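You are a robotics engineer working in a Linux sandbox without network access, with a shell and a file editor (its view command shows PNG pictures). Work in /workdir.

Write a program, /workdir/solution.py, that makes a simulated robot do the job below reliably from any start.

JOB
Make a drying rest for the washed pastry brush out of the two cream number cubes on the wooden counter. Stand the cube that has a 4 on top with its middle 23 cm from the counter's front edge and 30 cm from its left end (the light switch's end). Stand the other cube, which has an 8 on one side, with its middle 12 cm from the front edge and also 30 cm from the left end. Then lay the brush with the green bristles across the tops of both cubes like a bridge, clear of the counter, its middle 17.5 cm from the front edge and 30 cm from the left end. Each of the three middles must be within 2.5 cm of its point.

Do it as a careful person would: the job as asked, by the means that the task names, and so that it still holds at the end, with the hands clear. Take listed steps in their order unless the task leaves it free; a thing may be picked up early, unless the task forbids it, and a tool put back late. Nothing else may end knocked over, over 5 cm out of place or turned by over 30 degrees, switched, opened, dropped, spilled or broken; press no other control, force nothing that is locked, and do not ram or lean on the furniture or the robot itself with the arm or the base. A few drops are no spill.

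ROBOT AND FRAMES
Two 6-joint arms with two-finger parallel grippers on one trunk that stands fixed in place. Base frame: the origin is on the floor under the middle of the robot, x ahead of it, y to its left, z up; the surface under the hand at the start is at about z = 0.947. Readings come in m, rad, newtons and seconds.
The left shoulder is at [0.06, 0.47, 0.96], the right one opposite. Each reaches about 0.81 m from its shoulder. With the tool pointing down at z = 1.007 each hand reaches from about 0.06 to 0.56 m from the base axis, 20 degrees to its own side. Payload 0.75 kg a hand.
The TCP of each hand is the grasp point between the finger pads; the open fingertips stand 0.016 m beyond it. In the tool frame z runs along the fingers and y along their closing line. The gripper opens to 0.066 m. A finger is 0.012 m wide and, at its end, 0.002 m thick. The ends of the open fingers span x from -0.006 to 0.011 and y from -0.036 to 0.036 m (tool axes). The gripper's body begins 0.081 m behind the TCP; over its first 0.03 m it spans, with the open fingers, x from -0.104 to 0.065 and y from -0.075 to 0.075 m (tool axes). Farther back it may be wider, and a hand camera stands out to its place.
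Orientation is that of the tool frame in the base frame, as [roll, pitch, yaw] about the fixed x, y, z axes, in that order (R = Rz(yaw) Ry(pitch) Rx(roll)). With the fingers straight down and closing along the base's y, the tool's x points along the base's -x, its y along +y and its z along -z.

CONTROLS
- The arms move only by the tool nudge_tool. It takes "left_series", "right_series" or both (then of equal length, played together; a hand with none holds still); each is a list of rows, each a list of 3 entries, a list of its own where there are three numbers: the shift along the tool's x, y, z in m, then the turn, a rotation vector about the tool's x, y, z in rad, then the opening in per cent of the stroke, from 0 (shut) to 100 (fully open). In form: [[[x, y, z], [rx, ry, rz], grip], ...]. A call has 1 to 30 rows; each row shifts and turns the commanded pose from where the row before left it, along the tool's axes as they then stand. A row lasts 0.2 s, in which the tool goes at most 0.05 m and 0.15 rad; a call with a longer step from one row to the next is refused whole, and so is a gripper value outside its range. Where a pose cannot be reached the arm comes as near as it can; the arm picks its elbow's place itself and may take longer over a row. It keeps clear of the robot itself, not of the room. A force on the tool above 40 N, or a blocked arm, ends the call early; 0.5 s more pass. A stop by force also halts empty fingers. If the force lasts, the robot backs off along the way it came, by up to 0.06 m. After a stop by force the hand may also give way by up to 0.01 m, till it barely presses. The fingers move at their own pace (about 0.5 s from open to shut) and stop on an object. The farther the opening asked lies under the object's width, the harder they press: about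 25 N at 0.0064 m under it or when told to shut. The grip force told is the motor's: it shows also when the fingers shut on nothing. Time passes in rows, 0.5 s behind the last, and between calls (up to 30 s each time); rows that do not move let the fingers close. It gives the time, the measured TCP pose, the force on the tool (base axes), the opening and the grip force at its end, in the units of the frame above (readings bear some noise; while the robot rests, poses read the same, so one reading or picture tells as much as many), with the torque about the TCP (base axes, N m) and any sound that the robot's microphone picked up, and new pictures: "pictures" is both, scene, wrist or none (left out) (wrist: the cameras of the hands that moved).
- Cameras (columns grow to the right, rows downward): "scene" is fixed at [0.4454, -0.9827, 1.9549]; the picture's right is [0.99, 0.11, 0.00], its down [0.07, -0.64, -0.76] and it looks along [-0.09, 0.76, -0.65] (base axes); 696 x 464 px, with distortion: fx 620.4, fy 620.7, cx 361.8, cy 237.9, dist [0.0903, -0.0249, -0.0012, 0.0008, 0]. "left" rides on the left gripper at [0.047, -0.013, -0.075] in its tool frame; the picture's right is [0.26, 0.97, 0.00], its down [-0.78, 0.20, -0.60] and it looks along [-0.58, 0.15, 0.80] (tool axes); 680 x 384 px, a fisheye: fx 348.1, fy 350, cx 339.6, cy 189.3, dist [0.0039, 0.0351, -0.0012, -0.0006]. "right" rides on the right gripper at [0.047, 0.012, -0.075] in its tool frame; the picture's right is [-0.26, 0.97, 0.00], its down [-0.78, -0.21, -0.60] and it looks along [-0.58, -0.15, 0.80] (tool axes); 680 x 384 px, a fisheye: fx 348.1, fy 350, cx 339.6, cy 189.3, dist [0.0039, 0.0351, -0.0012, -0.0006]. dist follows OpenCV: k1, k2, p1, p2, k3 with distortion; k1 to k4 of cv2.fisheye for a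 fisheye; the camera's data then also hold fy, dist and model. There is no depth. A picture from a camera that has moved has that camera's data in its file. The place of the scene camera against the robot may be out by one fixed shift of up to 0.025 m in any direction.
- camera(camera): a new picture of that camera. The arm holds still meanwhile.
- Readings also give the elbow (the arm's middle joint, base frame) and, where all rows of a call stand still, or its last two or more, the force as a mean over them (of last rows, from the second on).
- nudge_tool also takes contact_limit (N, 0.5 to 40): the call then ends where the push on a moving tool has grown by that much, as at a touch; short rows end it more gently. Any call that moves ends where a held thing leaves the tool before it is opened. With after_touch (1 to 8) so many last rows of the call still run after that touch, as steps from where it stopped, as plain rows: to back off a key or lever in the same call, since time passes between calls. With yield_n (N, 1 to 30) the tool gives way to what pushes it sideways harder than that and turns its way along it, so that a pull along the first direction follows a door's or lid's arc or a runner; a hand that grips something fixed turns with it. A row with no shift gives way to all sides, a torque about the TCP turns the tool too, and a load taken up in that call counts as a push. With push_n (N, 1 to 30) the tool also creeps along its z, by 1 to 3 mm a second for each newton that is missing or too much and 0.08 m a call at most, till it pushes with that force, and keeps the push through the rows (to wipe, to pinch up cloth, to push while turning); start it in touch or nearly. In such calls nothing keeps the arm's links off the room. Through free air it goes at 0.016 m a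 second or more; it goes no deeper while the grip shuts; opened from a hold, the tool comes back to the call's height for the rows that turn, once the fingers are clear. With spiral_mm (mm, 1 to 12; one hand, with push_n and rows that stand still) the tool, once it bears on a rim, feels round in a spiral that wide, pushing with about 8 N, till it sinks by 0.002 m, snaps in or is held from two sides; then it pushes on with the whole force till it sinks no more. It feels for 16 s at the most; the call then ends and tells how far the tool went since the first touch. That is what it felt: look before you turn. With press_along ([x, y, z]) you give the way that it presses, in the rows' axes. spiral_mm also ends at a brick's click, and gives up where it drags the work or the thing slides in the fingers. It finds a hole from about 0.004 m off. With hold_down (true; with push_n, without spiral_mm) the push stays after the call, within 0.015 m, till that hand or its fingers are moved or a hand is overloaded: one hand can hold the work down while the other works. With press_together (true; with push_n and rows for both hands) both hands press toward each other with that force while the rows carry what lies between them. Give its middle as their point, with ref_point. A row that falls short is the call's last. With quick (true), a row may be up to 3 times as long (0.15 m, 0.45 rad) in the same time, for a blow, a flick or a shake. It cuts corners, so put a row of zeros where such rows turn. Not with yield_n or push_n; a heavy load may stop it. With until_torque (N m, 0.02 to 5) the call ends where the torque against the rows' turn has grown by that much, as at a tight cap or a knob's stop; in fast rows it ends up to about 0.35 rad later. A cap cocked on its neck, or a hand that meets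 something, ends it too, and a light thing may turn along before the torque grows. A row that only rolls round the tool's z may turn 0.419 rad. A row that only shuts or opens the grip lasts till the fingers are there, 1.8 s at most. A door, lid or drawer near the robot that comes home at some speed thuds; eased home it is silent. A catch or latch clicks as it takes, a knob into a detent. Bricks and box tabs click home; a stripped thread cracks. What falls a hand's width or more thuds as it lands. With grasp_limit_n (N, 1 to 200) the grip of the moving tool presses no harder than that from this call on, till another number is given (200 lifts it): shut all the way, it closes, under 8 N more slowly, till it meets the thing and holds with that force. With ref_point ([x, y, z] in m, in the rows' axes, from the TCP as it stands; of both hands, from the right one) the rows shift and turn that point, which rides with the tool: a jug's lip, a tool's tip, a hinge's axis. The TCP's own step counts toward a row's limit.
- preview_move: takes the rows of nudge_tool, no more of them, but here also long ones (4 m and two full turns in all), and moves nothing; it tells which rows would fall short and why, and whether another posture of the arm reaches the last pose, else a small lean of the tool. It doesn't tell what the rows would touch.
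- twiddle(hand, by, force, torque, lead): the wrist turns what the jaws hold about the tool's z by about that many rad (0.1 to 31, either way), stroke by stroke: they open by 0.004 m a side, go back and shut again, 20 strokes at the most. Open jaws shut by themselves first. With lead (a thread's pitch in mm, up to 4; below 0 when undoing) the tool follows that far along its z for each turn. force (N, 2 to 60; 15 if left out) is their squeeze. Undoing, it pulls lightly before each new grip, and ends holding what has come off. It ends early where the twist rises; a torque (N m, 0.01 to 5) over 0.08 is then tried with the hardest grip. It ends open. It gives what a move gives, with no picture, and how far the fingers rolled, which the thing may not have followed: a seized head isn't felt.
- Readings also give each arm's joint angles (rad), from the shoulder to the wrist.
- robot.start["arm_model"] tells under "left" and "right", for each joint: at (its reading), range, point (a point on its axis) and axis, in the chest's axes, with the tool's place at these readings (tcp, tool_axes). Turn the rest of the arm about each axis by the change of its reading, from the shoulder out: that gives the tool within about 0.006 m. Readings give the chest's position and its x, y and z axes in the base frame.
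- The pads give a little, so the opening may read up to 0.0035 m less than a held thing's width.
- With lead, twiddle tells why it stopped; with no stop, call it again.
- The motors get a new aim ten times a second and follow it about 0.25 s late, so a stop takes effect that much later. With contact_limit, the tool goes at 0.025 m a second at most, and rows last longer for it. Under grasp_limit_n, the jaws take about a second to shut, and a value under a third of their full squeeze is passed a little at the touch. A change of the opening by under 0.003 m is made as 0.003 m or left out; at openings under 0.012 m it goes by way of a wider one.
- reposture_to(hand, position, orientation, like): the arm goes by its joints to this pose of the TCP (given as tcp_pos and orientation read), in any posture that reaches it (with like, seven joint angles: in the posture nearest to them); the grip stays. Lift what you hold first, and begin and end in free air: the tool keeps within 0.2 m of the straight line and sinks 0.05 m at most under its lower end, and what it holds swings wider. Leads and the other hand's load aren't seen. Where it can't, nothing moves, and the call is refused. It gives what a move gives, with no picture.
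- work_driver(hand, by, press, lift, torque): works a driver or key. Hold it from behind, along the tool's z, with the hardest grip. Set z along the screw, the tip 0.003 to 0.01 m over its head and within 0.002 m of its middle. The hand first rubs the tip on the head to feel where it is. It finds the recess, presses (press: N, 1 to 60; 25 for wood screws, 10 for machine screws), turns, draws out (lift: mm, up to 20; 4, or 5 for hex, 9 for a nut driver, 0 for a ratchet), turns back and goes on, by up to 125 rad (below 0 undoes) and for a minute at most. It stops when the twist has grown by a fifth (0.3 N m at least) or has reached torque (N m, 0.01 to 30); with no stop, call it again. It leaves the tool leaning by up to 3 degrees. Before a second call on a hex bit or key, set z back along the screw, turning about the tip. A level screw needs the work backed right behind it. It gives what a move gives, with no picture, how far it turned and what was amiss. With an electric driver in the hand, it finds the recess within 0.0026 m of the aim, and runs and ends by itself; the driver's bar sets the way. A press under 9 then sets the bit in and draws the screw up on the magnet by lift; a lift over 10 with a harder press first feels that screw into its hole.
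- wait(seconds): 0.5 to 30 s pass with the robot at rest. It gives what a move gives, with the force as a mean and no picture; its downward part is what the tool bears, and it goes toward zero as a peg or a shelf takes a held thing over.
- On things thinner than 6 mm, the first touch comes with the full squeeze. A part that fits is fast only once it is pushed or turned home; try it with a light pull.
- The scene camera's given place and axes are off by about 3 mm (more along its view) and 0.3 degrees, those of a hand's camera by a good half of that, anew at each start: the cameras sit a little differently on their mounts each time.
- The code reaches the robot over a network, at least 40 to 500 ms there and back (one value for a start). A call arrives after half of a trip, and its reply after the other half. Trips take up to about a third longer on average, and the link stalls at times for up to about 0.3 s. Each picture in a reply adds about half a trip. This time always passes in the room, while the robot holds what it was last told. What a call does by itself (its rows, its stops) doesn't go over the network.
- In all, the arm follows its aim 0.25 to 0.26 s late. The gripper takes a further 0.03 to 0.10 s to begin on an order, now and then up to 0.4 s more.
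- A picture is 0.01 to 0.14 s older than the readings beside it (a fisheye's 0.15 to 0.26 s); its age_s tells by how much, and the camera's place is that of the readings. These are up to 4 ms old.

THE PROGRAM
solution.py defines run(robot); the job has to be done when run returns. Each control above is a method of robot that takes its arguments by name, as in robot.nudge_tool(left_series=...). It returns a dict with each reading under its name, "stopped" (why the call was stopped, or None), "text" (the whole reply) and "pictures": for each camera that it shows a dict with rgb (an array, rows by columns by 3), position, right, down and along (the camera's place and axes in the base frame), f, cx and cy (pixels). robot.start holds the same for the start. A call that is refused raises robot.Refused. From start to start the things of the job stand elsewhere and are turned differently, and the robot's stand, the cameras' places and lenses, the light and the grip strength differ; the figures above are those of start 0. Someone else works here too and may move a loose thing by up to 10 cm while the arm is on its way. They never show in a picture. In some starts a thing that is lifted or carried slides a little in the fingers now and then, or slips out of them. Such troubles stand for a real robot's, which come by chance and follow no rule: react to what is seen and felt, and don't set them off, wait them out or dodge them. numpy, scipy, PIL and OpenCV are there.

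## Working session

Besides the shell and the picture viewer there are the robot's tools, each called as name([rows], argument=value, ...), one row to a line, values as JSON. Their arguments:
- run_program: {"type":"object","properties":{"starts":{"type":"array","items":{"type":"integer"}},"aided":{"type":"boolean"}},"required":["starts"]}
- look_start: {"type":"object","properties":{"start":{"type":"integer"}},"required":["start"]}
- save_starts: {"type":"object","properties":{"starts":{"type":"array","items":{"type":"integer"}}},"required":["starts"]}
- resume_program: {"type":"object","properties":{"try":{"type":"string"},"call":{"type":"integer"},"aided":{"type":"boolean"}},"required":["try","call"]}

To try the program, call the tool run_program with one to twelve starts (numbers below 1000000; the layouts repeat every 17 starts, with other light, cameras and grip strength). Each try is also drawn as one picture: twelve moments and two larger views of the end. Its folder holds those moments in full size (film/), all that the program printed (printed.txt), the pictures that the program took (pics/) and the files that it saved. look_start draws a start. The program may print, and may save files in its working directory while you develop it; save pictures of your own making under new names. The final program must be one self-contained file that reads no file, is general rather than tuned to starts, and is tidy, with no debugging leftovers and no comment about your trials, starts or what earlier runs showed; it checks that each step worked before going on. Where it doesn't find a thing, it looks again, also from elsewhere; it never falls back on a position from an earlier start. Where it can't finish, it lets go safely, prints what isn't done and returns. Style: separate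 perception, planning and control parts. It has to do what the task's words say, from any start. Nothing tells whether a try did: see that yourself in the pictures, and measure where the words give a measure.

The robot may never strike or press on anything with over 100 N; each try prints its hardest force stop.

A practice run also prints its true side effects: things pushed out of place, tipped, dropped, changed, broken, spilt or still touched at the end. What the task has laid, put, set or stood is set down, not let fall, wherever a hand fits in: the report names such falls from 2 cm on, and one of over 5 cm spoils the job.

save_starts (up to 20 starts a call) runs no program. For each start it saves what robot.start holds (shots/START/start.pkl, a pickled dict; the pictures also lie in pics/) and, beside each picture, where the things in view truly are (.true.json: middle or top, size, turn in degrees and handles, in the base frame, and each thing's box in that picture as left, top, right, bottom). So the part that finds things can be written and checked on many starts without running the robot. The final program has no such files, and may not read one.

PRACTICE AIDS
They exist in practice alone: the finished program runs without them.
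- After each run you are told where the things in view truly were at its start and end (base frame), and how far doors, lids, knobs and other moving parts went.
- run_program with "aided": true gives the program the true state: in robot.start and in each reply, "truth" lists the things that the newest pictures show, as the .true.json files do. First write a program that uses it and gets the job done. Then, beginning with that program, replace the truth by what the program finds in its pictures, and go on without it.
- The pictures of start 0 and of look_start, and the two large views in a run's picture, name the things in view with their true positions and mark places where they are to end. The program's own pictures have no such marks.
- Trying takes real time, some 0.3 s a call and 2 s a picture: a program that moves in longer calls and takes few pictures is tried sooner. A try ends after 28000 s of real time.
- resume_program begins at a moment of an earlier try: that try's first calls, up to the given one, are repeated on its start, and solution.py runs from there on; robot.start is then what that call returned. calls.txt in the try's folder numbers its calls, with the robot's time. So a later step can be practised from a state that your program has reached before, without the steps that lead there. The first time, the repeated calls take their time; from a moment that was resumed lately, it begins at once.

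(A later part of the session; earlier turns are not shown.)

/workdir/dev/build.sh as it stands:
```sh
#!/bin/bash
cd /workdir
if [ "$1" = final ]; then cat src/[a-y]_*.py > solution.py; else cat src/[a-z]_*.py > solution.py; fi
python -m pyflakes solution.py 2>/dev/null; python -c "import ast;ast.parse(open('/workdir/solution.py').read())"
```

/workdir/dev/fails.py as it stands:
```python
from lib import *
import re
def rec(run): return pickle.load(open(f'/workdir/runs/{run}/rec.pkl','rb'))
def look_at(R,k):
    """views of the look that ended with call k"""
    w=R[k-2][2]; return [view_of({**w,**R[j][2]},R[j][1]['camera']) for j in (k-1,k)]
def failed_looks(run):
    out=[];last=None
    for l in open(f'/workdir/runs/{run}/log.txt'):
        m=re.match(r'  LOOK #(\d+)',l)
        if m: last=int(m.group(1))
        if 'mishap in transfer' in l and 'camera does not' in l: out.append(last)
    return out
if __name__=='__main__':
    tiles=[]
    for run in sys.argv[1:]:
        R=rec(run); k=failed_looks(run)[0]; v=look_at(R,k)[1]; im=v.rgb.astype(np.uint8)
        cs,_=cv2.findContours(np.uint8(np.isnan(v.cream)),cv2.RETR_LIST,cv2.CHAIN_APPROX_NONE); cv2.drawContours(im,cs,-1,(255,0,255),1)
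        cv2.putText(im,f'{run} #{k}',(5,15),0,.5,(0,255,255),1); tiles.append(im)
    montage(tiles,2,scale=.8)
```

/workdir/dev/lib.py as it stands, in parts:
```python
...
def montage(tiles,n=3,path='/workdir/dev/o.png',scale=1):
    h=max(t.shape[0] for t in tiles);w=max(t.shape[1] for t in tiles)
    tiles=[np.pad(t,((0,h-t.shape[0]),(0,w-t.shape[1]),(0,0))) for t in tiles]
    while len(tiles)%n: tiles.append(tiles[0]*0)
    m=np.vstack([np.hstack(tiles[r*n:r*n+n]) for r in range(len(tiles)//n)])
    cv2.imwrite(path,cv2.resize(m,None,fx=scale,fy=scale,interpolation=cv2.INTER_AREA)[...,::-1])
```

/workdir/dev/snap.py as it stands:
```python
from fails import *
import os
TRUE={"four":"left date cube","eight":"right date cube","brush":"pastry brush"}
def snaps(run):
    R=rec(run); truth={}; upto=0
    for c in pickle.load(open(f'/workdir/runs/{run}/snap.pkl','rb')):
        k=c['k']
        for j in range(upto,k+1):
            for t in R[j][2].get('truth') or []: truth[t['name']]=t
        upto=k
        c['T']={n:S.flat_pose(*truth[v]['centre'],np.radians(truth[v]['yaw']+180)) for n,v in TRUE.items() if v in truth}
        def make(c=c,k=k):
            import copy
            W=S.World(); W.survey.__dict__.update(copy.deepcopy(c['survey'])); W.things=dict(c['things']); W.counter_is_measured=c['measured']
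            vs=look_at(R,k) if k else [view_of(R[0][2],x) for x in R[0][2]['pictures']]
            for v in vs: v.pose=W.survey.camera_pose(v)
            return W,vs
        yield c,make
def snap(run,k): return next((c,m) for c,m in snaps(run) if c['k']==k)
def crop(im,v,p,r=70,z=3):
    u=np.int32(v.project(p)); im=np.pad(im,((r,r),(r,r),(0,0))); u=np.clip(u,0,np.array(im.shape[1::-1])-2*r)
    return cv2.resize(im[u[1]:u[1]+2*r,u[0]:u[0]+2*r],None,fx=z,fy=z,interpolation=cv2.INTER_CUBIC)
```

```bash
cd /workdir && dev/build.sh && ls runs/012_start72/pics/*.png runs/011_start72/pics/*.png | tr '\n' ' '; rm -f dev/o.png; python - <<'E'
import sys; sys.path.insert(0,'/workdir/dev')
from snap import *
fs=sorted(glob.glob('/workdir/runs/012_start72/pics/*left.png'))[-8:][:2]+sorted(glob.glob('/workdir/runs/011_start72/pics/*left.png'))[-7:][1:3]
print(fs)
T=[cv2.imread(f)[...,::-1] for f in fs]
T.append(snap('010_start72',297)[1]()[1][1].rgb.astype(np.uint8))
k=[c['k'] for c,m in snaps('010_start50') if c['held']=='brush'][-1]
T.append(snap('010_start50',k)[1]()[1][1].rgb.astype(np.uint8))
T=[np.uint8(255*(cv2.resize(t[40:240,220:480].astype(np.float32),None,fx=2.1,fy=2.1,interpolation=cv2.INTER_CUBIC).clip(0,255)/255)**.6) for t in T]
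montage(T,3)
E
```

```text
runs/011_start72/pics/267_left.png runs/011_start72/pics/268_left.png runs/011_start72/pics/270_left.png runs/011_start72/pics/271_left.png runs/011_start72/pics/272_left.png runs/011_start72/pics/273_left.png runs/011_start72/pics/274_left.png runs/012_start72/pics/262_left.png runs/012_start72/pics/263_left.png runs/012_start72/pics/264_left.png runs/012_start72/pics/265_left.png runs/012_start72/pics/266_left.png runs/012_start72/pics/268_left.png runs/012_start72/pics/269_left.png runs/012_start72/pics/270_left.png ['/workdir/runs/012_start72/pics/262_left.png', '/workdir/runs/012_start72/pics/263_left.png', '/workdir/runs/011_start72/pics/268_left.png', '/workdir/runs/011_start72/pics/270_left.png']
```

View /workdir/dev/o.png

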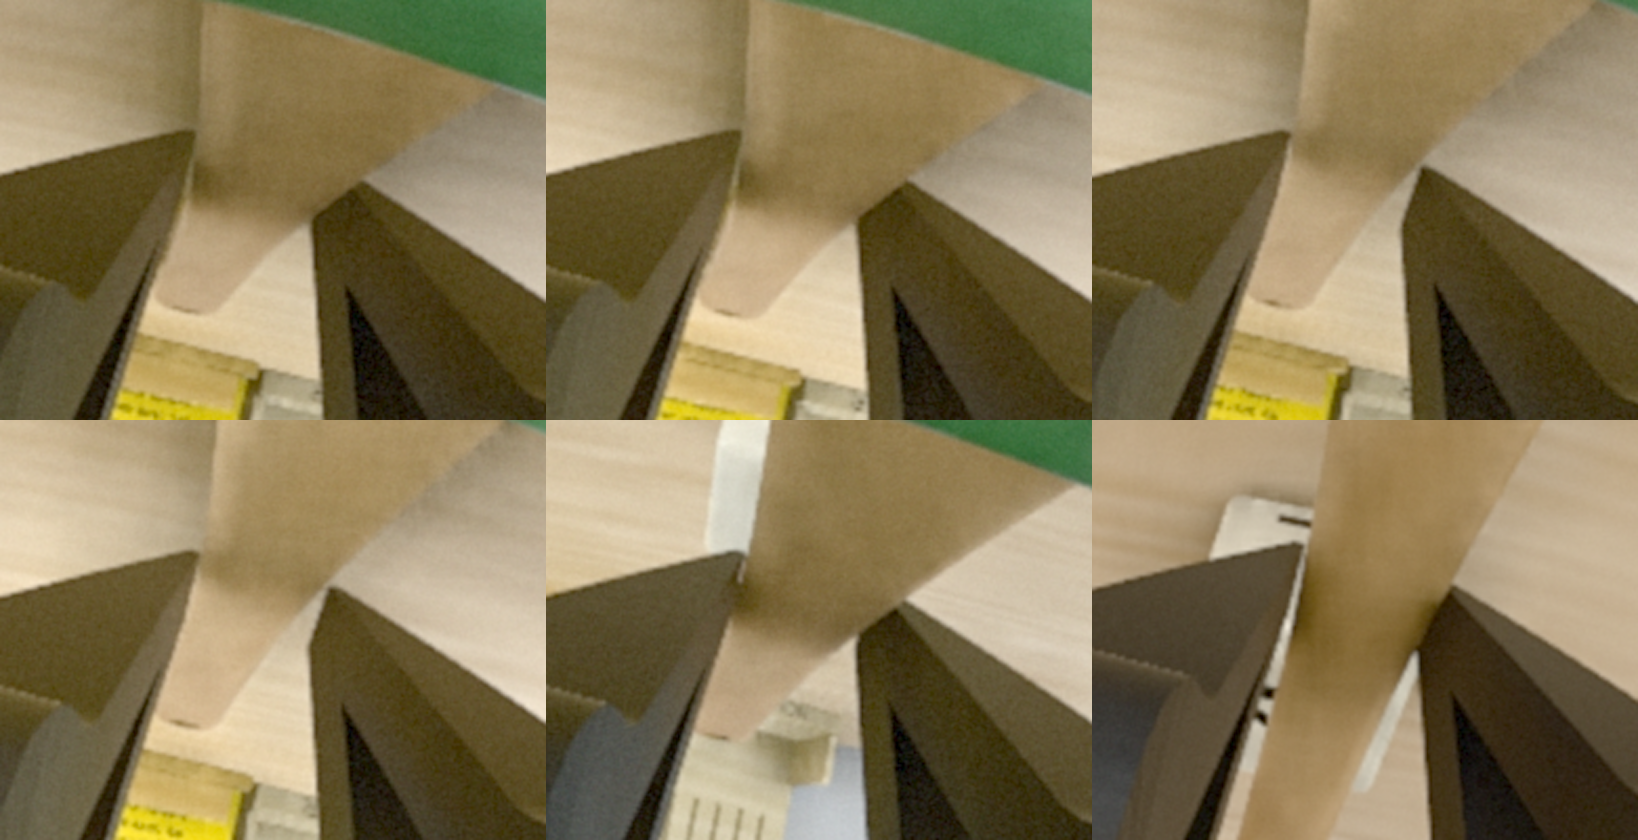

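```bash
cd /workdir && ls runs/010_start72 | tr '\n' ' '; tail -3 runs/010_start72/printed.txt | cut -c1-200; grep -c "def run" solution.py
```

```text
calls.txt film film.png log.txt pics printed.txt rec.pkl snap.pkl solution.py Looking again: the brush left the fingers.
Looking again: the brush left the fingers.
2
```

run_program(starts=[52,53,54,56,57,58,59,60,61,62,64,66], aided=true)

```text
start 52: the program ran to its end; ended at 190 s after 135 calls; force stops 0; side effects: none; picture: runs/013_start52/film.png
truly, at the start (base frame, m): left date cube middle [0.442, 0.489, 0.972], turned 167.0 degrees; fridge counter top [0.52, -0.2, 0.947], turned -180.0 degrees; right date cube middle [0.423, -0.011, 0.972], turned 2.0 degrees; pastry brush middle [0.36, 0.187, 0.953], turned 180.0 degrees
truly, at the end (base frame, m): left date cube middle [0.482, 0.33, 0.972], turned 179.0 degrees; fridge counter top [0.52, -0.2, 0.947], turned -180.0 degrees; right date cube middle [0.364, 0.334, 0.972], turned 89.0 degrees; pastry brush middle [0.423, 0.336, 1.003], turned -180.0 degrees
truly, parts that move: kitty tin lid turns from 0 (shut) to 80 (open) degrees: -0 at the start, -0 to -0 on the way, -0 at the end

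start 53: the program ran to its end; ended at 206 s after 183 calls; force stops 0; side effects: none; picture: runs/013_start53/film.png
truly, at the start (base frame, m): left date cube middle [0.514, 0.382, 0.972], turned -170.0 degrees; fridge counter top [0.52, -0.3, 0.947], turned -180.0 degrees; right date cube middle [0.495, -0.045, 0.972], turned -170.0 degrees; pastry brush middle [0.46, 0.068, 0.953], turned 180.0 degrees
truly, at the end (base frame, m): left date cube middle [0.481, 0.23, 0.972], turned 179.0 degrees; fridge counter top [0.52, -0.3, 0.947], turned -180.0 degrees; right date cube middle [0.368, 0.236, 0.972], turned -91.0 degrees; pastry brush middle [0.42, 0.235, 1.003], turned 176.0 degrees
truly, parts that move: left freezer door turns from 0 (shut) to 102 (open) degrees: 0 at the start, 0 to 0 on the way, 0 at the end; kitty tin lid turns from 0 (shut) to 80 (open) degrees: -0 at the start, -0 to -0 on the way, -0 at the end; middle freezer door turns from 0 (shut) to 102 (open) degrees: 0 at the start, 0 to 0 on the way, 0 at the end

start 54: the program ran to its end; ended at 257 s after 182 calls; force stops 0; side effects: none; picture: runs/013_start54/film.png
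truly, at the start (base frame, m): left date cube middle [0.541, 0.373, 0.972], turned -94.0 degrees; fridge counter top [0.52, -0.3, 0.947], turned -180.0 degrees; right date cube middle [0.496, -0.06, 0.972], turned 59.0 degrees; pastry brush middle [0.422, 0.066, 0.953], turned 180.0 degrees
truly, at the end (base frame, m): left date cube middle [0.48, 0.226, 0.972], turned -91.0 degrees; fridge counter top [0.52, -0.3, 0.947], turned -180.0 degrees; right date cube middle [0.364, 0.228, 0.972], turned 87.0 degrees; pastry brush middle [0.419, 0.229, 1.003], turned 179.0 degrees
truly, parts that move: kitty tin lid turns from 0 (shut) to 80 (open) degrees: -0 at the start, -0 to -0 on the way, -0 at the end

start 56: the program ran to its end; ended at 197 s after 167 calls; force stops 0; side effects: none; picture: runs/013_start56/film.png
truly, at the start (base frame, m): left date cube middle [0.501, 0.401, 0.972], turned 19.0 degrees; right date cube middle [0.485, 0.026, 0.972], turned -84.0 degrees; pastry brush middle [0.4, 0.13, 0.953], turned 180.0 degrees
truly, at the end (base frame, m): left date cube middle [0.482, 0.272, 0.972], turned -1.0 degrees; right date cube middle [0.367, 0.28, 0.972], turned -2.0 degrees; pastry brush middle [0.417, 0.279, 1.003], turned 175.0 degrees
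truly, parts that move: kitty tin lid turns from 0 (shut) to 80 (open) degrees: -0 at the start, -0 to -0 on the way, -0 at the end
Looking again: the brush left the fingers.

start 57: the program ran to its end; ended at 235 s after 185 calls; force stops 0; side effects: none; picture: runs/013_start57/film.png
truly, at the start (base frame, m): left date cube middle [0.593, 0.34, 0.972], turned 159.0 degrees; right date cube middle [0.526, -0.142, 0.972], turned -13.0 degrees; pastry brush middle [0.457, 0.085, 0.953], turned 180.0 degrees
truly, at the end (base frame, m): left date cube middle [0.535, 0.241, 0.972], turned -179.0 degrees; right date cube middle [0.426, 0.241, 0.972], turned 1.0 degrees; pastry brush middle [0.473, 0.242, 1.003], turned 179.0 degrees
truly, parts that move: left freezer door turns from 0 (shut) to 102 (open) degrees: 0 at the start, 0 to 0 on the way, 0 at the end; kitty tin lid turns from 0 (shut) to 80 (open) degrees: -0 at the start, -0 to -0 on the way, -0 at the end

start 58: the program ran to its end; ended at 225 s after 183 calls; force stops 0; side effects: none; picture: runs/013_start58/film.png
truly, at the start (base frame, m): left date cube middle [0.517, 0.433, 0.972], turned 45.0 degrees; right date cube middle [0.461, -0.076, 0.972], turned 53.0 degrees; pastry brush middle [0.367, 0.158, 0.953], turned 180.0 degrees
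truly, at the end (base frame, m): left date cube middle [0.484, 0.278, 0.972], turned 90.0 degrees; right date cube middle [0.368, 0.282, 0.972], turned 90.0 degrees; pastry brush middle [0.424, 0.282, 1.003], turned 178.0 degrees
truly, parts that move: left freezer door turns from 0 (shut) to 102 (open) degrees: 0 at the start, 0 to 0 on the way, 0 at the end; kitty tin lid turns from 0 (shut) to 80 (open) degrees: -0 at the start, -0 to -0 on the way, -0 at the end

start 59: the program ran to its end; ended at 242 s after 215 calls; force stops 2, the hardest at 40 N; side effects: none; picture: runs/013_start59/film.png
truly, at the start (base frame, m): left date cube middle [0.53, 0.437, 0.972], turned -180.0 degrees; fridge counter top [0.52, -0.2, 0.947], turned -180.0 degrees; right date cube middle [0.496, -0.092, 0.972], turned 104.0 degrees; pastry brush middle [0.48, 0.118, 0.953], turned 180.0 degrees
truly, at the end (base frame, m): left date cube middle [0.476, 0.324, 0.972], turned 177.0 degrees; fridge counter top [0.52, -0.2, 0.947], turned -180.0 degrees; right date cube middle [0.363, 0.329, 0.972], turned 87.0 degrees; pastry brush middle [0.42, 0.333, 1.003], turned 177.0 degrees
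truly, parts that move: kitty tin lid turns from 0 (shut) to 80 (open) degrees: -0 at the start, -0 to -0 on the way, -0 at the end
Looking again: the fingers did not get round the cube with the 8 on a side.

start 60: the program ran to its end; ended at 166 s after 136 calls; force stops 0; side effects: none; picture: runs/013_start60/film.png
truly, at the start (base frame, m): left date cube middle [0.524, 0.353, 0.972], turned -148.0 degrees; fridge counter top [0.52, -0.3, 0.947], turned -180.0 degrees; right date cube middle [0.49, -0.006, 0.972], turned -6.0 degrees; pastry brush middle [0.444, 0.108, 0.953], turned 180.0 degrees
truly, at the end (base frame, m): left date cube middle [0.484, 0.235, 0.972], turned -90.0 degrees; fridge counter top [0.52, -0.3, 0.947], turned -180.0 degrees; right date cube middle [0.375, 0.232, 0.972], turned 0.0 degrees; pastry brush middle [0.422, 0.236, 1.003], turned -179.0 degrees
truly, parts that move: left freezer door turns from 0 (shut) to 102 (open) degrees: 0 at the start, 0 to 0 on the way, 0 at the end; kitty tin lid turns from 0 (shut) to 80 (open) degrees: -0 at the start, -0 to -0 on the way, -0 at the end

start 61: the program ran to its end; ended at 157 s after 142 calls; force stops 0; side effects: none; picture: runs/013_start61/film.png
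truly, at the start (base frame, m): left date cube middle [0.519, 0.382, 0.972], turned -97.0 degrees; fridge counter top [0.52, -0.3, 0.947], turned -180.0 degrees; right date cube middle [0.495, -0.026, 0.972], turned 69.0 degrees; pastry brush middle [0.407, 0.079, 0.953], turned 180.0 degrees
truly, at the end (base frame, m): left date cube middle [0.477, 0.223, 0.972], turned -92.0 degrees; fridge counter top [0.52, -0.3, 0.947], turned -180.0 degrees; right date cube middle [0.365, 0.233, 0.972], turned 89.0 degrees; pastry brush middle [0.418, 0.234, 1.003], turned 176.0 degrees
truly, parts that move: left freezer door turns from 0 (shut) to 102 (open) degrees: 0 at the start, 0 to 0 on the way, 0 at the end; kitty tin lid turns from 0 (shut) to 80 (open) degrees: -0 at the start, -0 to -0 on the way, -0 at the end

start 62: the program ran to its end; ended at 212 s after 180 calls; force stops 0; side effects: none; picture: runs/013_start62/film.png
truly, at the start (base frame, m): left date cube middle [0.521, 0.364, 0.972], turned 87.0 degrees; right date cube middle [0.495, -0.142, 0.972], turned 8.0 degrees; pastry brush middle [0.471, 0.131, 0.953], turned 180.0 degrees
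truly, at the end (base frame, m): left date cube middle [0.482, 0.236, 0.972], turned 91.0 degrees; right date cube middle [0.373, 0.242, 0.972], turned 91.0 degrees; pastry brush middle [0.423, 0.24, 1.003], turned 177.0 degrees
truly, parts that move: left freezer door turns from 0 (shut) to 102 (open) degrees: 0 at the start, 0 to 0 on the way, 0 at the end; kitty tin lid turns from 0 (shut) to 80 (open) degrees: -0 at the start, -0 to -0 on the way, -0 at the end; middle freezer door turns from 0 (shut) to 102 (open) degrees: 0 at the start, 0 to 0 on the way, 0 at the end

start 64: the program ran to its end; ended at 187 s after 142 calls; force stops 0; side effects: none; picture: runs/013_start64/film.png
truly, at the start (base frame, m): left date cube middle [0.474, 0.345, 0.972], turned 7.0 degrees; fridge counter top [0.52, -0.3, 0.947], turned -180.0 degrees; right date cube middle [0.41, -0.032, 0.972], turned 58.0 degrees; pastry brush middle [0.401, 0.063, 0.953], turned 180.0 degrees
truly, at the end (base frame, m): left date cube middle [0.484, 0.239, 0.972], turned 1.0 degrees; fridge counter top [0.52, -0.3, 0.947], turned -180.0 degrees; right date cube middle [0.375, 0.239, 0.972], turned 91.0 degrees; pastry brush middle [0.423, 0.239, 1.003], turned 180.0 degrees

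start 66: the program ran to its end; ended at 196 s after 179 calls; force stops 0; side effects: none; picture: runs/013_start66/film.png
truly, at the start (base frame, m): left date cube middle [0.454, 0.35, 0.972], turned -126.0 degrees; fridge counter top [0.52, -0.3, 0.947], turned -180.0 degrees; right date cube middle [0.412, -0.164, 0.972], turned -24.0 degrees; pastry brush middle [0.395, 0.095, 0.953], turned 180.0 degrees
truly, at the end (base frame, m): left date cube middle [0.481, 0.226, 0.972], turned -90.0 degrees; fridge counter top [0.52, -0.3, 0.947], turned -180.0 degrees; right date cube middle [0.371, 0.232, 0.972], turned 1.0 degrees; pastry brush middle [0.423, 0.235, 1.003], turned 178.0 degrees
truly, parts that move: kitty tin lid turns from 0 (shut) to 80 (open) degrees: -0 at the start, -0 to -0 on the way, -0 at the end
```

```bash
cd /workdir && for r in runs/013_*; do echo $(basename $r) $(grep -E "^TRANSFER|^TAKE|^WITHDRAW|^FINAL" $r/log.txt | awk '{ if ($1=="TRANSFER") printf " | %s%s %s%s", substr($2,1,1), substr($3,1,1), $4, ($6=="goal=True"?"":"~"); else printf " %s", substr($1,1,1)}'); done; grep -B18 -A22 "mishap in take " runs/013_start59/log.txt | cut -c1-135; echo;  grep -B8 -A6 "mishap in carry " runs/013_start56/log.txt | cut -c1-135
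```

```text
013_start52 | fl t0 T | el t34 T | bl t0 T F
013_start53 | fl t14 T | er t34~ T | el t34 T | bl t23 T F
013_start54 | fl t14 T | er t34~ T | el t34 T | bl t23 T F
013_start56 | fl t14 T | el t34 T | bl t11 T W | bl t0 T F
013_start57 | fl t26 T | er t26~ T | el t34 T | bl t23 T F
013_start58 | fl t14 T | er t26~ T | el t26 T | bl t11 T F
013_start59 | fl t14 T | er t26~ T W | er t34~ T | el t34 T | bl t23 T F
013_start60 | fl t14 T | el t43 T | bl t11 T F
013_start61 | fl t14 T | el t43 T | bl t11 T F
013_start62 | fl t14 T | er t26~ T | el t26 T | bl t11 T F
013_start64 | fl t14 T | el t34 T | bl t23 T F
013_start66 | fl t14 T | er t14~ T | el t34 T | bl t11 T F
    #47 t56 l n1 d4 read [478.  326.6 980.5] h0 t14 F[-6.2, 0.5, 0.7] w49.0 
    #48 t58 l n1 d0 read [477.1 327.  980.2] h0 t14 F[-6.6, 1.1, -0.7] w66.1 
    #49 t60 l n7 d96 read [ 426.   327.3 1044.8] h0 t12 F[2.1, 0.5, -9.0] w66.1 
  LOOK #52 f:ls (225,304) e[0 0 0] e:s (246,723) e[ 3 -2  0] b:s (231,513) e[ 3 -3 -1] | corner 249 627 0.3 []
TRANSFER eight right t26 h14>45 goal=False end [0.362 0.008 0.972]
    #53 t65 l n9 d217 read [ 298.1  471.7 1149.5] h1 t-1 F[2.6, -1.4, -7.4] w66.1 
    #54 t68 r n16 d395 read [ 429.4 -113.6 1058.6] h14 t25 F[-13.5, -16.4, -7.1] w66.1 
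  LOOK #57 f:s (225,307) e[ 0 -3  0] e:rs (246,726) e[ 4 -6  0] b:s (230,516) e[ 2 -7 -1] | corner 250 626 0.3 []
    #58 t72 r n4 d45 read [ 460.  -111.1 1026. ] h18 t24 F[-15.1, -15.8, -7.3] w66.1 
  LOOK #61 f:s (224,307) e[ 2 -2  0] e:rs (247,730) e[ 8 -9  0] b:rs (227,518) e[ 2 -7 -1] | corner 251 627 0.5 []
    #62 t76 r n6 d8 read [ 466.5 -114.  1027.8] h20 t19 F[-18.1, -17.6, -9.0] w66.1 
    #63 t79 r n13 d63 read [ 498.   -91.9 1007. ] h21 t20 F[-20.0, -11.1, 7.9] w66.1 
    #64 t81 r n7 d30 read [503.7 -96.  999.5] h21 t20 F[-11.3, -11.8, -6.7] w66.1 stopped in row 7 (right hand): the force on the tool 
    #65 t82 r n5 d22 read [503.  -98.1 998.6] h21 t20 F[11.1, 15.4, 20.0] w66.1  stops so far: 1, the hardest at 40 N
    #66 t84 r n4 d19 read [503.5 -98.8 998.5] h21 t20 F[-9.9, 0.2, 18.2] w66.1  stops so far: 1, the hardest at 40 N
    #67 t85 r n4 d19 read [503.7 -99.  998.6] h20 t20 F[-5.5, 6.0, 29.9] w66.1  stops so far: 1, the hardest at 40 N
  LOOK #70 f:s (225,308) e[ 3 -3  0] b:s (230,519) e[ 5 -8 -1] | corner 251 627 0.5 []
TAKE 
!! mishap in take the fingers did not get round the cube with the 8 on a side
!! mishap in transfer the fingers did not get round the cube with the 8 on a side
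WITHDRAW 
    #71 t88 r n1 d0 read [504.1 -99.  998.5] h20 t20 F[-2.0, 7.9, 32.0] w66.1  stops so far: 1, the hardest at 40 N
    #72 t89 r n11 d152 read [503.2 -99.1 998.6] h20 t20 F[-11.5, -10.6, -5.1] w66.1 stopped in row 3 (right hand): the force on the too
    #73 t91 r n11 d151 read [ 390.9 -114.7 1085.9] h21 t19 F[13.4, 14.2, 5.4] w66.1  stops so far: 2, the hardest at 40 N
  LOOK #76 f:s (226,313) e[ 4 -8  0] e:rs (265,748) e[  8 -14   0] b:s (232,524) e[  7 -13  -1] | corner 251 627 0.5 []
TRANSFER eight right t34 h68>46 goal=False end [ 0.366 -0.032  0.972]
    #77 t97 r n12 d137 read [ 487.5 -207.4 1075.6] h77 t29 F[-19.4, -6.9, -9.1] w66.1  stops so far: 2, the hardest at 40 N
  LOOK #80 f:s (225,310) e[ 2 -4  0] b:s (231,521) e[  6 -10  -1] e:r (270,729) e[13  4  0] | corner 251 627 0.5 []
    #81 t101 r n6 d76 read [ 509.  -152.8 1030.8] h78 t28 F[-19.5, -12.0, -6.3] w66.1  stops so far: 2, the hardest at 40 N
  LOOK #84 f:s (224,302) e[2 5 0] e:rs (264,739) e[ 9 -4  0] b:s (229,516) e[ 5 -2 -1] | corner 250 629 0.6 []
    #85 t104 r n2 d9 read [ 506.  -151.  1012.3] h77 t28 F[21.5, 11.0, 5.7] w66.1  stops so far: 2, the hardest at 40 N
    #86 t105 r n3 d15 read [ 502.8 -151.6 1022.6] h77 t29 F[23.1, 11.1, 3.5] w66.1  stops so far: 2, the hardest at 40 N
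    #87 t108 r n14 d66 read [ 516.1 -107.9  997.3] h78 t30 F[-20.5, -13.2, -4.6] w66.1  stops so far: 2, the hardest at 40 N
    #88 t110 r n4 d20 read [ 521.1 -104.9  980. ] h77 t30 F[-14.4, -8.7, -0.4] w66.1  stops so far: 2, the hardest at 40 N
  LOOK #91 f:s (225,309) e[ 2 -1  0] b:s (231,521) e[ 7 -8 -1] e:r (259,734) e[3 1 0] | corner 250 629 0.6 []
TAKE 
    #92 t113 r n1 d0 read [ 522.2 -104.7  979.4] h77 t30 F[-18.8, -9.8, -0.1] w49.0  stops so far: 2, the hardest at 40 N
CARRY 
    #93 t114 r n3 d30 read [ 519.  -103.4  991.1] h77 t29 F[-9.5, -6.7, -8.6] w49.0  stops so far: 2, the hardest at 40 N
    #94 t116 r n4 d18 read [ 518.3 -102.5 1003.3] h77 t30 F[22.8, 14.7, 2.7] w49.0  stops so far: 2, the hardest at 40 N
    #95 t117 r n2 d6 read [ 516.1 -102.8 1007.6] h77 t30 F[12.4, 7.3, -3.0] w49.0  stops so far: 2, the hardest at 40 N

  LOOK #106 f:s (231,309) e[1 2 0] b:ls (150,452) e[ 3  0 -1] | corner 250 582 0.3 []
TAKE 
    #107 t132 l n1 d0 read [400.6 130.4 964.3] h3 t8 F[1.1, -1.8, 11.1] w18.2 
CARRY 
    #108 t133 l n3 d30 read [398.6 131.4 982.3] h4 t7 F[-6.5, 8.1, -7.1] w18.2 
    #109 t134 l n3 d12 read [399.7 130.1 986.4] h4 t8 F[-1.2, 3.0, -7.3] w18.2 
    #110 t136 l n2 d8 read [399.9 129.3 990.1] h4 t8 F[0.9, -0.3, -8.5] w18.2 
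    #111 t138 l n10 d167 read [ 420.2  264.3 1050.5] h0 t10 F[-0.7, 1.5, -1.8] w0.0 stopped in row 9 (left hand): the held thing left t
!! mishap in carry the brush left the fingers
!! mishap in transfer the brush left the fingers
WITHDRAW 
    #112 t140 l n1 d0 read [ 420.3  263.8 1050.5] h0 t10 F[5.2, -3.0, 4.9] w65.8 
    #113 t142 l n9 d131 read [ 331.3  266.8 1137.9] h0 t9 F[1.6, -0.9, -7.9] w65.8 
  LOOK #116 e:ls (116,304) e[ 1 -1  0] f:ls (231,312) e[1 0 0] b:ls (183,372) e[ 2  0 -1] | corner 250 582 0.3 []
TRANSFER brush left t0 h20>-4 goal=True end [0.426 0.279 1.002]
```

```bash
cd /workdir && wc -l src/*.py && cat dev/build.sh && cat src/a_head.py src/g_control.py
```

```text
  109 src/a_head.py
  453 src/b_percept.py
  113 src/c_counter.py
   98 src/d_survey.py
  108 src/e_world.py
  313 src/f_plan.py
  369 src/g_control.py
   55 src/z_debug.py
 1618 total
#!/bin/bash
cd /workdir
if [ "$1" = final ]; then cat src/[a-y]_*.py > solution.py; else cat src/[a-z]_*.py > solution.py; fi
python -m pyflakes solution.py 2>/dev/null; python -c "import ast;ast.parse(open('/workdir/solution.py').read())"
"""Build a drying rest from two number cubes and lay the pastry brush across it.

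Perception finds the counter's corner, the cubes and the brush by fitting their outlines, and
learns the errors of the cameras and arms from the same pictures. Planning chooses an arm, a
grasp and, where one arm cannot do the whole way, a stop on the counter. Control carries out one
move at a time and looks again after each.
"""
import itertools
from collections import Counter
from contextlib import suppress
from dataclasses import dataclass, replace

import cv2
import numpy as np
from scipy.linalg import block_diag
from scipy.spatial.transform import Rotation

# ======================================================================================
# The job, the things and the hand (metres, radians)
# ======================================================================================

COUNTER_Z = 0.947
FREE_DEPTH = 0.47       # letters and tins stand farther back than this from the front edge
GOALS = {"four": (0.23, 0.30), "eight": (0.12, 0.30), "brush": (0.175, 0.30)}  # front, left
TOLERANCE = 0.025
LABELS = {"four": "the cube with the 4 on top", "eight": "the cube with the 8 on a side",
          "brush": "the brush"}
CUBES = ("four", "eight")

CUBE_SIZE = 0.05
BRUSH_HALF = np.array([0.103, 0.018, 0.0055])   # the brush's x runs from bristles to handle
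BRUSH_NECK = -0.047                             # where the green head meets the handle
HANDLE_PROFILE = ([-0.047, -0.025, 0.0, 0.02, 0.094], [0.0125, 0.010, 0.0083, 0.008, 0.0085])

SIDES = ("left", "right")
SHOULDERS = {"left": np.array([0.06, 0.47, 0.96]), "right": np.array([0.06, -0.47, 0.96])}
FULL_OPENING = 0.066
FINGERTIP = 0.016
# Cross-sections of a finger in the tool frame: z, least x, greatest x, thickness.
FINGER_SECTIONS = [(FINGERTIP, -0.006, 0.011, 0.003), (-0.045, -0.030, 0.022, 0.030),
                   (-0.081, -0.045, 0.030, 0.042)]
UP = np.array([0.0, 0.0, 1.0])


# ======================================================================================
# Geometry: poses are 4 x 4 matrices
# ======================================================================================

def make_pose(rotation, position):
    pose = np.eye(4)
    pose[:3, :3], pose[:3, 3] = rotation, position
    return pose


def rotation_of(vector):
    return cv2.Rodrigues(np.asarray(vector, float))[0]


def vector_of(rotation):
    return Rotation.from_matrix(rotation).as_rotvec()


def flat_pose(x, y, z, yaw):
    return make_pose(rotation_of(yaw * UP), (x, y, z))


def yaw_of(pose):
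    return np.arctan2(pose[1, 0], pose[0, 0])


def transform(pose, points):
    return np.asarray(points) @ pose[:3, :3].T + pose[:3, 3]


def to_local(pose, points):
    return (np.asarray(points) - pose[:3, 3]) @ pose[:3, :3]


def displaced(pose, shift=(0.0, 0.0, 0.0), turn=(0.0, 0.0, 0.0)):
    """The pose shifted, and turned about its own origin, along the base axes."""
    return make_pose(rotation_of(turn) @ pose[:3, :3], pose[:3, 3] + shift)


def flat_distance(a, b):
    return float(np.linalg.norm(a[:2, 3] - b[:2, 3]))


def wrap(angle, period=2 * np.pi):
    return (angle + period / 2) % period - period / 2


def unit(vectors):
    return vectors / (np.linalg.norm(vectors, axis=-1, keepdims=True) + 1e-12)


def grid(*axes):
    return np.stack(np.meshgrid(*axes, indexing="ij"), axis=-1)


def bearing(side, point):
    return np.arctan2(point[1] - SHOULDERS[side][1], point[0] - SHOULDERS[side][0])


def finger_corners(side, opening):
    """The corners of one finger (side -1 or 1) in the tool frame, section by section."""
    return np.array([[(x, side * (opening / 2 + out), z) for x in (low, high) for out in (0, thick)]
                     for z, low, high, thick in FINGER_SECTIONS])


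# ======================================================================================
# Control: one arm
# ======================================================================================

SLOW_STEP = 0.005       # per row, where the hand might meet something
SURELY_BORNE = 24       # newtons upward: more than the joints' friction feigns
LEEWAY = 0.015          # how far from the expected height a touch may come


class Mishap(Exception):
    """A move did not go as planned; the hand withdraws and looks again."""


class Stopped(Mishap):
    """The robot ended a move early."""


class GiveUp(Exception):
    """The job cannot be finished."""


def tool_reading(reply, side):
    rotation = Rotation.from_euler("xyz", reply[f"{side}_orientation"]).as_matrix()
    return make_pose(rotation, reply[f"{side}_tcp_pos"])


def rows_through(poses, grip):
    rows = []
    for before, after in zip(poses, poses[1:]):
        step = np.linalg.inv(before) @ after
        shift, turn = step[:3, 3], vector_of(step[:3, :3])
        count = int(max(np.linalg.norm(shift) / 0.045, np.linalg.norm(turn) / 0.14)) + 1
        rows += [[(shift @ rotation_of(turn * k / count) / count).tolist(), (turn / count).tolist(), grip]
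                 for k in range(count)]
    return rows


class Arm:
    """Moves are steps from the pose read, so repeating one makes up for sag and friction."""

    def __init__(self, job, side):
        self.job, self.side, self.survey = job, side, job.world.survey
        self.opening = FULL_OPENING
        self.held = None

    def reading(self, name):
        return self.job.reply[f"{self.side}_{name}"]

    @property
    def pose(self):
        return self.survey.true_tool(self.side, tool_reading(self.job.reply, self.side))

    @property
    def stance(self):
        return stance_of(self.side, self.pose)

    def has(self, name):
        least, most = GRASPS[kind_of(name)].widths
        return least < self.reading("grip_width") < most

    def _send(self, poses):
        start = tool_reading(self.job.reply, self.side)
        rows = rows_through([start] + poses, 100 * self.opening / FULL_OPENING)
        for first in range(0, len(rows), 30):
            series = {f"{self.side}_series": rows[first:first + 30]}
            self.job.reply = self.job.robot.nudge_tool(**series)
            if self.held and not self.has(self.held):
                raise Mishap(f"{LABELS[self.held]} left the fingers")
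            if self.job.reply["stopped"]:
                raise Stopped(f"the {self.side} arm was stopped")

    def follow(self, stances):
        """The joints' friction alone can stop a move, so a stopped move is taken up once more."""
        poses = [within_reach(self.side, self.survey.read_tool(self.side, stance_pose(stance)))
                 for stance in stances]
        try:
            self._send(poses)
        except Stopped:
            apart = np.linalg.norm((stances - self.stance) * (1, 1, 1, 0.1, 0.1), axis=1)
            self._send(poses[apart.argmin():])

    def move_to(self, stance, step=0.025):
        self.follow(line_of(self.stance, unwound(self.side, stance), step))

    def settle_at(self, stance, across=0.004):
        """Correct the stance until it is right, or as right as the joints' friction lets it be."""
        for _ in range(4):
            error = np.abs(unwound(self.side, stance) - self.stance)
            is_there = np.hypot(*error[:2]) < across and error[2] < 0.006 and error[3:].max() < 0.03
            if is_there or self.reading("contact_force")[2] > SURELY_BORNE:
                return
            self.move_to(stance, step=SLOW_STEP)

    def shift(self, vector):
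        self._send([displaced(tool_reading(self.job.reply, self.side), vector)])

    def set_opening(self, opening):
        self.opening = opening
        self.shift(np.zeros(3))

    def let_go(self, opening):
        self.held = None
        self.set_opening(opening)

    def touch_down(self, highest, lowest):
        """Sink in small steps until something bears the hand between these heights; ease off."""
        step, free_force, lag = 0.003, None, 0.0
        if self.pose[2, 3] > highest + step:
            self.move_to(raised(self.stance, highest - self.pose[2, 3]), step=SLOW_STEP)
        for _ in range(int((highest - lowest) / step) + 10):
            before = self.pose[2, 3]
            try:
                self.shift(-UP * step)
            except Stopped:
                return
            sunk, force = before - self.pose[2, 3], self.reading("contact_force")[2]
            if sunk > 0.7 * step:
                free_force, lag = force, 0.0
            else:
                lag += step - sunk
            if lag > step and (force > SURELY_BORNE or free_force is not None and force - free_force > 4):
                self.shift(UP * min(lag, 2 * step))
                return
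            if self.pose[2, 3] < lowest:
                break
        raise Mishap("nothing was felt where the hand should have touched")

    def rise(self):
        """Straight up to where the hand passes over everything on the counter."""
        for _ in range(3):
            missing = COUNTER_Z + CUBE_SIZE + 0.06 - self.pose[2, 3]
            if missing > 0.012:
                self.move_to(raised(self.stance, missing, missing * np.tan(self.stance[4])), step=0.015)

    def travel_to(self, stance):
        self.rise()
        self.move_to(stance)


# ======================================================================================
# Control: the job
# ======================================================================================

class Job:
    MOST_MOVES = 18

    def __init__(self, robot):
        self.robot, self.reply = robot, robot.start
        self.world = World()
        self.arms = {side: Arm(self, side) for side in SIDES}
        self.placings = dict.fromkeys(GOALS, 0)

    def carry_out(self):
        pictures = self.robot.start["pictures"]
        first_views = [self._view(camera, picture) for camera, picture in pictures.items()]
        self.world.observe(first_views)
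        for _ in range(self.MOST_MOVES):
            move = None
            try:
                if not self.world.counter_is_measured:
                    self.survey_counter(first_views)
                self.search()
                name = self.next_thing() or self.final_check()
                if name is None:
                    return
                move = plan_step(self.world, name)
                if move is None:
                    raise GiveUp(f"no arm can bring {LABELS[name]} to its place")
                self.transfer(move)
            except Mishap as mishap:
                print(f"Looking again: {mishap}.")
                if move:
                    self.world.failed_holds[move.name, move.side, move.tilt] += 1
                self.withdraw()
        raise GiveUp("too many attempts")

    def next_thing(self):
        """The first thing that is not in its place. Bettering a place is tried only so often."""
        def allowance(name):
            settled = self.placings[name] >= 3 or (name in CUBES and self.placings["brush"])
            return 0.021 if settled else 0.012 + 0.002 * self.placings[name]

        return next((name for name in GOALS if not is_done(self.world, name, allowance(name))), None)

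    def final_check(self):
        """See all three things once more with the hands away."""
        self.world.unsure = set(GOALS)
        self.look("left")
        self.park()
        self.look("left")
        self.search()
        self.park()
        return self.next_thing()

    # ---- looking ----

    def _view(self, camera, picture):
        if camera == "scene":
            return View(picture, camera)
        return View(picture, camera, tool_reading(self.reply, camera), self.reply[f"{camera}_grip_width"])

    def look(self, side):
        self.reply = self.robot.wait(seconds=0.5)
        views = [self._view(camera, self.robot.camera(camera=camera)["pictures"][camera])
                 for camera in ("scene", side)]
        self.world.observe(views, held=self.arms[side].held)
        return views

    def survey_counter(self, views):
        """Look at the counter's corner from several sides until each edge has shown twice."""
        world = self.world
        if not world.things:
            self.search()
            views = views + self.look("left")
        self.park(but="left")
        for turn in range(9):
            borders = world.outline_counter(views, is_first=turn == 0)
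            fewest = min(sum(b.axis == axis for b in borders) for axis in (FRONT_EDGE, LEFT_END))
            if turn >= 3 and fewest >= (2 if turn < 5 else 1):
                world.measure_counter(borders)
                return
            vantage = border_vantage(world, turn)
            if spare_reach("left", vantage) >= 0:
                self.arms["left"].travel_to(vantage)
                views = views + self.look("left")
        raise GiveUp("the counter's front left corner was not found")

    def search(self):
        """Look from one place after another until no thing is in doubt."""
        for side, vantage in search_vantages(self.world) * 2:
            if not self.world.unsure:
                return
            self.park(but=side)
            self.arms[side].travel_to(vantage)
            self.look(side)
        if self.world.unsure:
            raise GiveUp(" and ".join(LABELS[name] for name in sorted(self.world.unsure)) + " not found")

    # ---- moving ----

    def park(self, but=None):
        for side, arm in self.arms.items():
            if side != but and np.linalg.norm(arm.stance[:3] - park_stance(side)[:3]) > 0.08:
                arm.travel_to(park_stance(side))

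    def transfer(self, move):
        self.park(but=move.side)
        grasp = self.reach_for(move)
        if grasp is None:
            return
        back = replace(move, end_pose=self.world.things[move.name], end_heading=grasp[3], to_goal=False)
        in_hand = self.take(move, grasp)
        self.carry(back, move, in_hand)
        self.look(move.side)
        if not place_is_ready(self.world, move):
            self.carry(move, back, in_hand)
            move = back
        self.set_down(move, in_hand)

    def aim(self, move, planned, cameras):
        """Look, and give the grasp for the thing as it now lies; None if things have been moved.

        If cameras are named, one of them has to show the thing.
        """
        self.look(move.side)
        pose = self.world.things[move.name]
        turn = wrap(yaw_of(pose) - planned[3], GRASPS[kind_of(move.name)].symmetry)
        grasp = grasp_stance(move.name, pose, planned[3] + turn, move.tilt)
        if np.linalg.norm(grasp[:3] - planned[:3]) > 0.03 or abs(turn) > 0.3:
            return None
        if cameras and not cameras & self.world.seen_by.get(move.name, set()):
            self.world.unsure.add(move.name)
            raise Mishap(f"{LABELS[move.name]} is not seen where it was")
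        return grasp if place_is_ready(self.world, move) else None

    def reach_for(self, move):
        """Bring the open fingers round the thing, aiming anew at each stage."""
        name, arm = move.name, self.arms[move.side]
        grasp = grasp_stance(name, self.world.things[name], move.heading, move.tilt)
        arm.opening = GRASPS[kind_of(name)].opening
        arm.travel_to(hover_stance(name, grasp))
        grasp = self.aim(move, grasp, {"scene", move.side})
        if grasp is None:
            return None
        entry = grasp + (hover_stance(name, grasp) - grasp) * (0.6 if name in CUBES else 0.42)
        arm.move_to(entry, step=0.015)
        arm.settle_at(entry)
        aimed = self.aim(move, grasp, {move.side})
        if aimed is None:
            return None
        arm.settle_at(entry + aimed - grasp, across=0.003)
        if name in CUBES:
            arm.move_to(aimed, step=SLOW_STEP)
            arm.settle_at(aimed, across=0.006)
        else:
            arm.move_to(raised(aimed, LEEWAY), step=SLOW_STEP)
            arm.touch_down(aimed[2] + LEEWAY, aimed[2] - LEEWAY)
        return self.aim(move, aimed, set())

    def take(self, move, grasp):
        """Shut the fingers. Gives the thing's pose in the tool frame."""
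        name, arm = move.name, self.arms[move.side]
        in_hand = np.linalg.inv(stance_pose(grasp)) @ self.world.things[name]
        in_hand[:3, 3] = to_local(arm.pose, self.world.things[name][:3, 3]) * (1, 0, 1)
        self.world.unsure.add(name)
        if np.linalg.norm(arm.stance[:3] - grasp[:3]) > 0.018:
            raise Mishap(f"the fingers did not get round {LABELS[name]}")
        arm.set_opening(0.0)
        if not arm.has(name):
            raise Mishap(f"the fingers missed {LABELS[name]}")
        arm.held = name
        return in_hand

    def carry(self, origin, move, in_hand):
        """From the end of one move to just over the end of another."""
        arm = self.arms[move.side]
        path = carry_path(self.world, move.name, in_hand,
                          holding_stance(origin, in_hand), holding_stance(move, in_hand))
        try:
            arm.move_to(path[0], step=0.012)
            arm.settle_at(path[0], across=0.01)
            arm.follow(path[1:])
            arm.settle_at(path[-1], across=0.003)
        finally:
            carried = arm.pose @ in_hand
            self.world.things[move.name] = flat_pose(*carried[:2, 3], move.end_pose[2, 3], yaw_of(carried))

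    def set_down(self, move, in_hand):
        name, arm = move.name, self.arms[move.side]
        end = holding_stance(move, in_hand)
        arm.settle_at(np.r_[end[:2], arm.stance[2], end[3:]], across=0.003)
        arm.touch_down(end[2] + LEEWAY, end[2] - LEEWAY)
        arm.let_go(GRASPS[kind_of(name)].opening)
        self.placings[name] += move.to_goal
        arm.move_to(hover_stance(name, arm.stance), step=0.015)
        self.look(move.side)

    def withdraw(self):
        """Set down what is still held, lift the hands clear and look."""
        for side, arm in self.arms.items():
            if arm.held and arm.has(arm.held):
                with suppress(Mishap):
                    arm.touch_down(arm.pose[2, 3], COUNTER_Z)
            if arm.held or arm.pose[2, 3] < COUNTER_Z + 0.13:
                with suppress(Mishap):
                    arm.let_go(FULL_OPENING)
                with suppress(Mishap):
                    arm.move_to(hover_stance("brush", arm.stance), step=0.015)
                self.look(side)

    def unfinished(self):
        world = self.world
        is_known = world.counter_is_measured and len(world.things) == len(GOALS)
        return [LABELS[name] for name in GOALS
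                if not is_known or name in world.unsure or not is_done(world, name, TOLERANCE)]


def run(robot):
    job = Job(robot)
    try:
        job.carry_out()
    except Exception as reason:     # whatever ended the work, the hands have to let go safely
        print(f"Stopping: {reason}.")
        with suppress(Mishap, robot.Refused):
            job.withdraw()
    for label in job.unfinished():
        print(f"Not done: {label} is not known to be in its place.")
```

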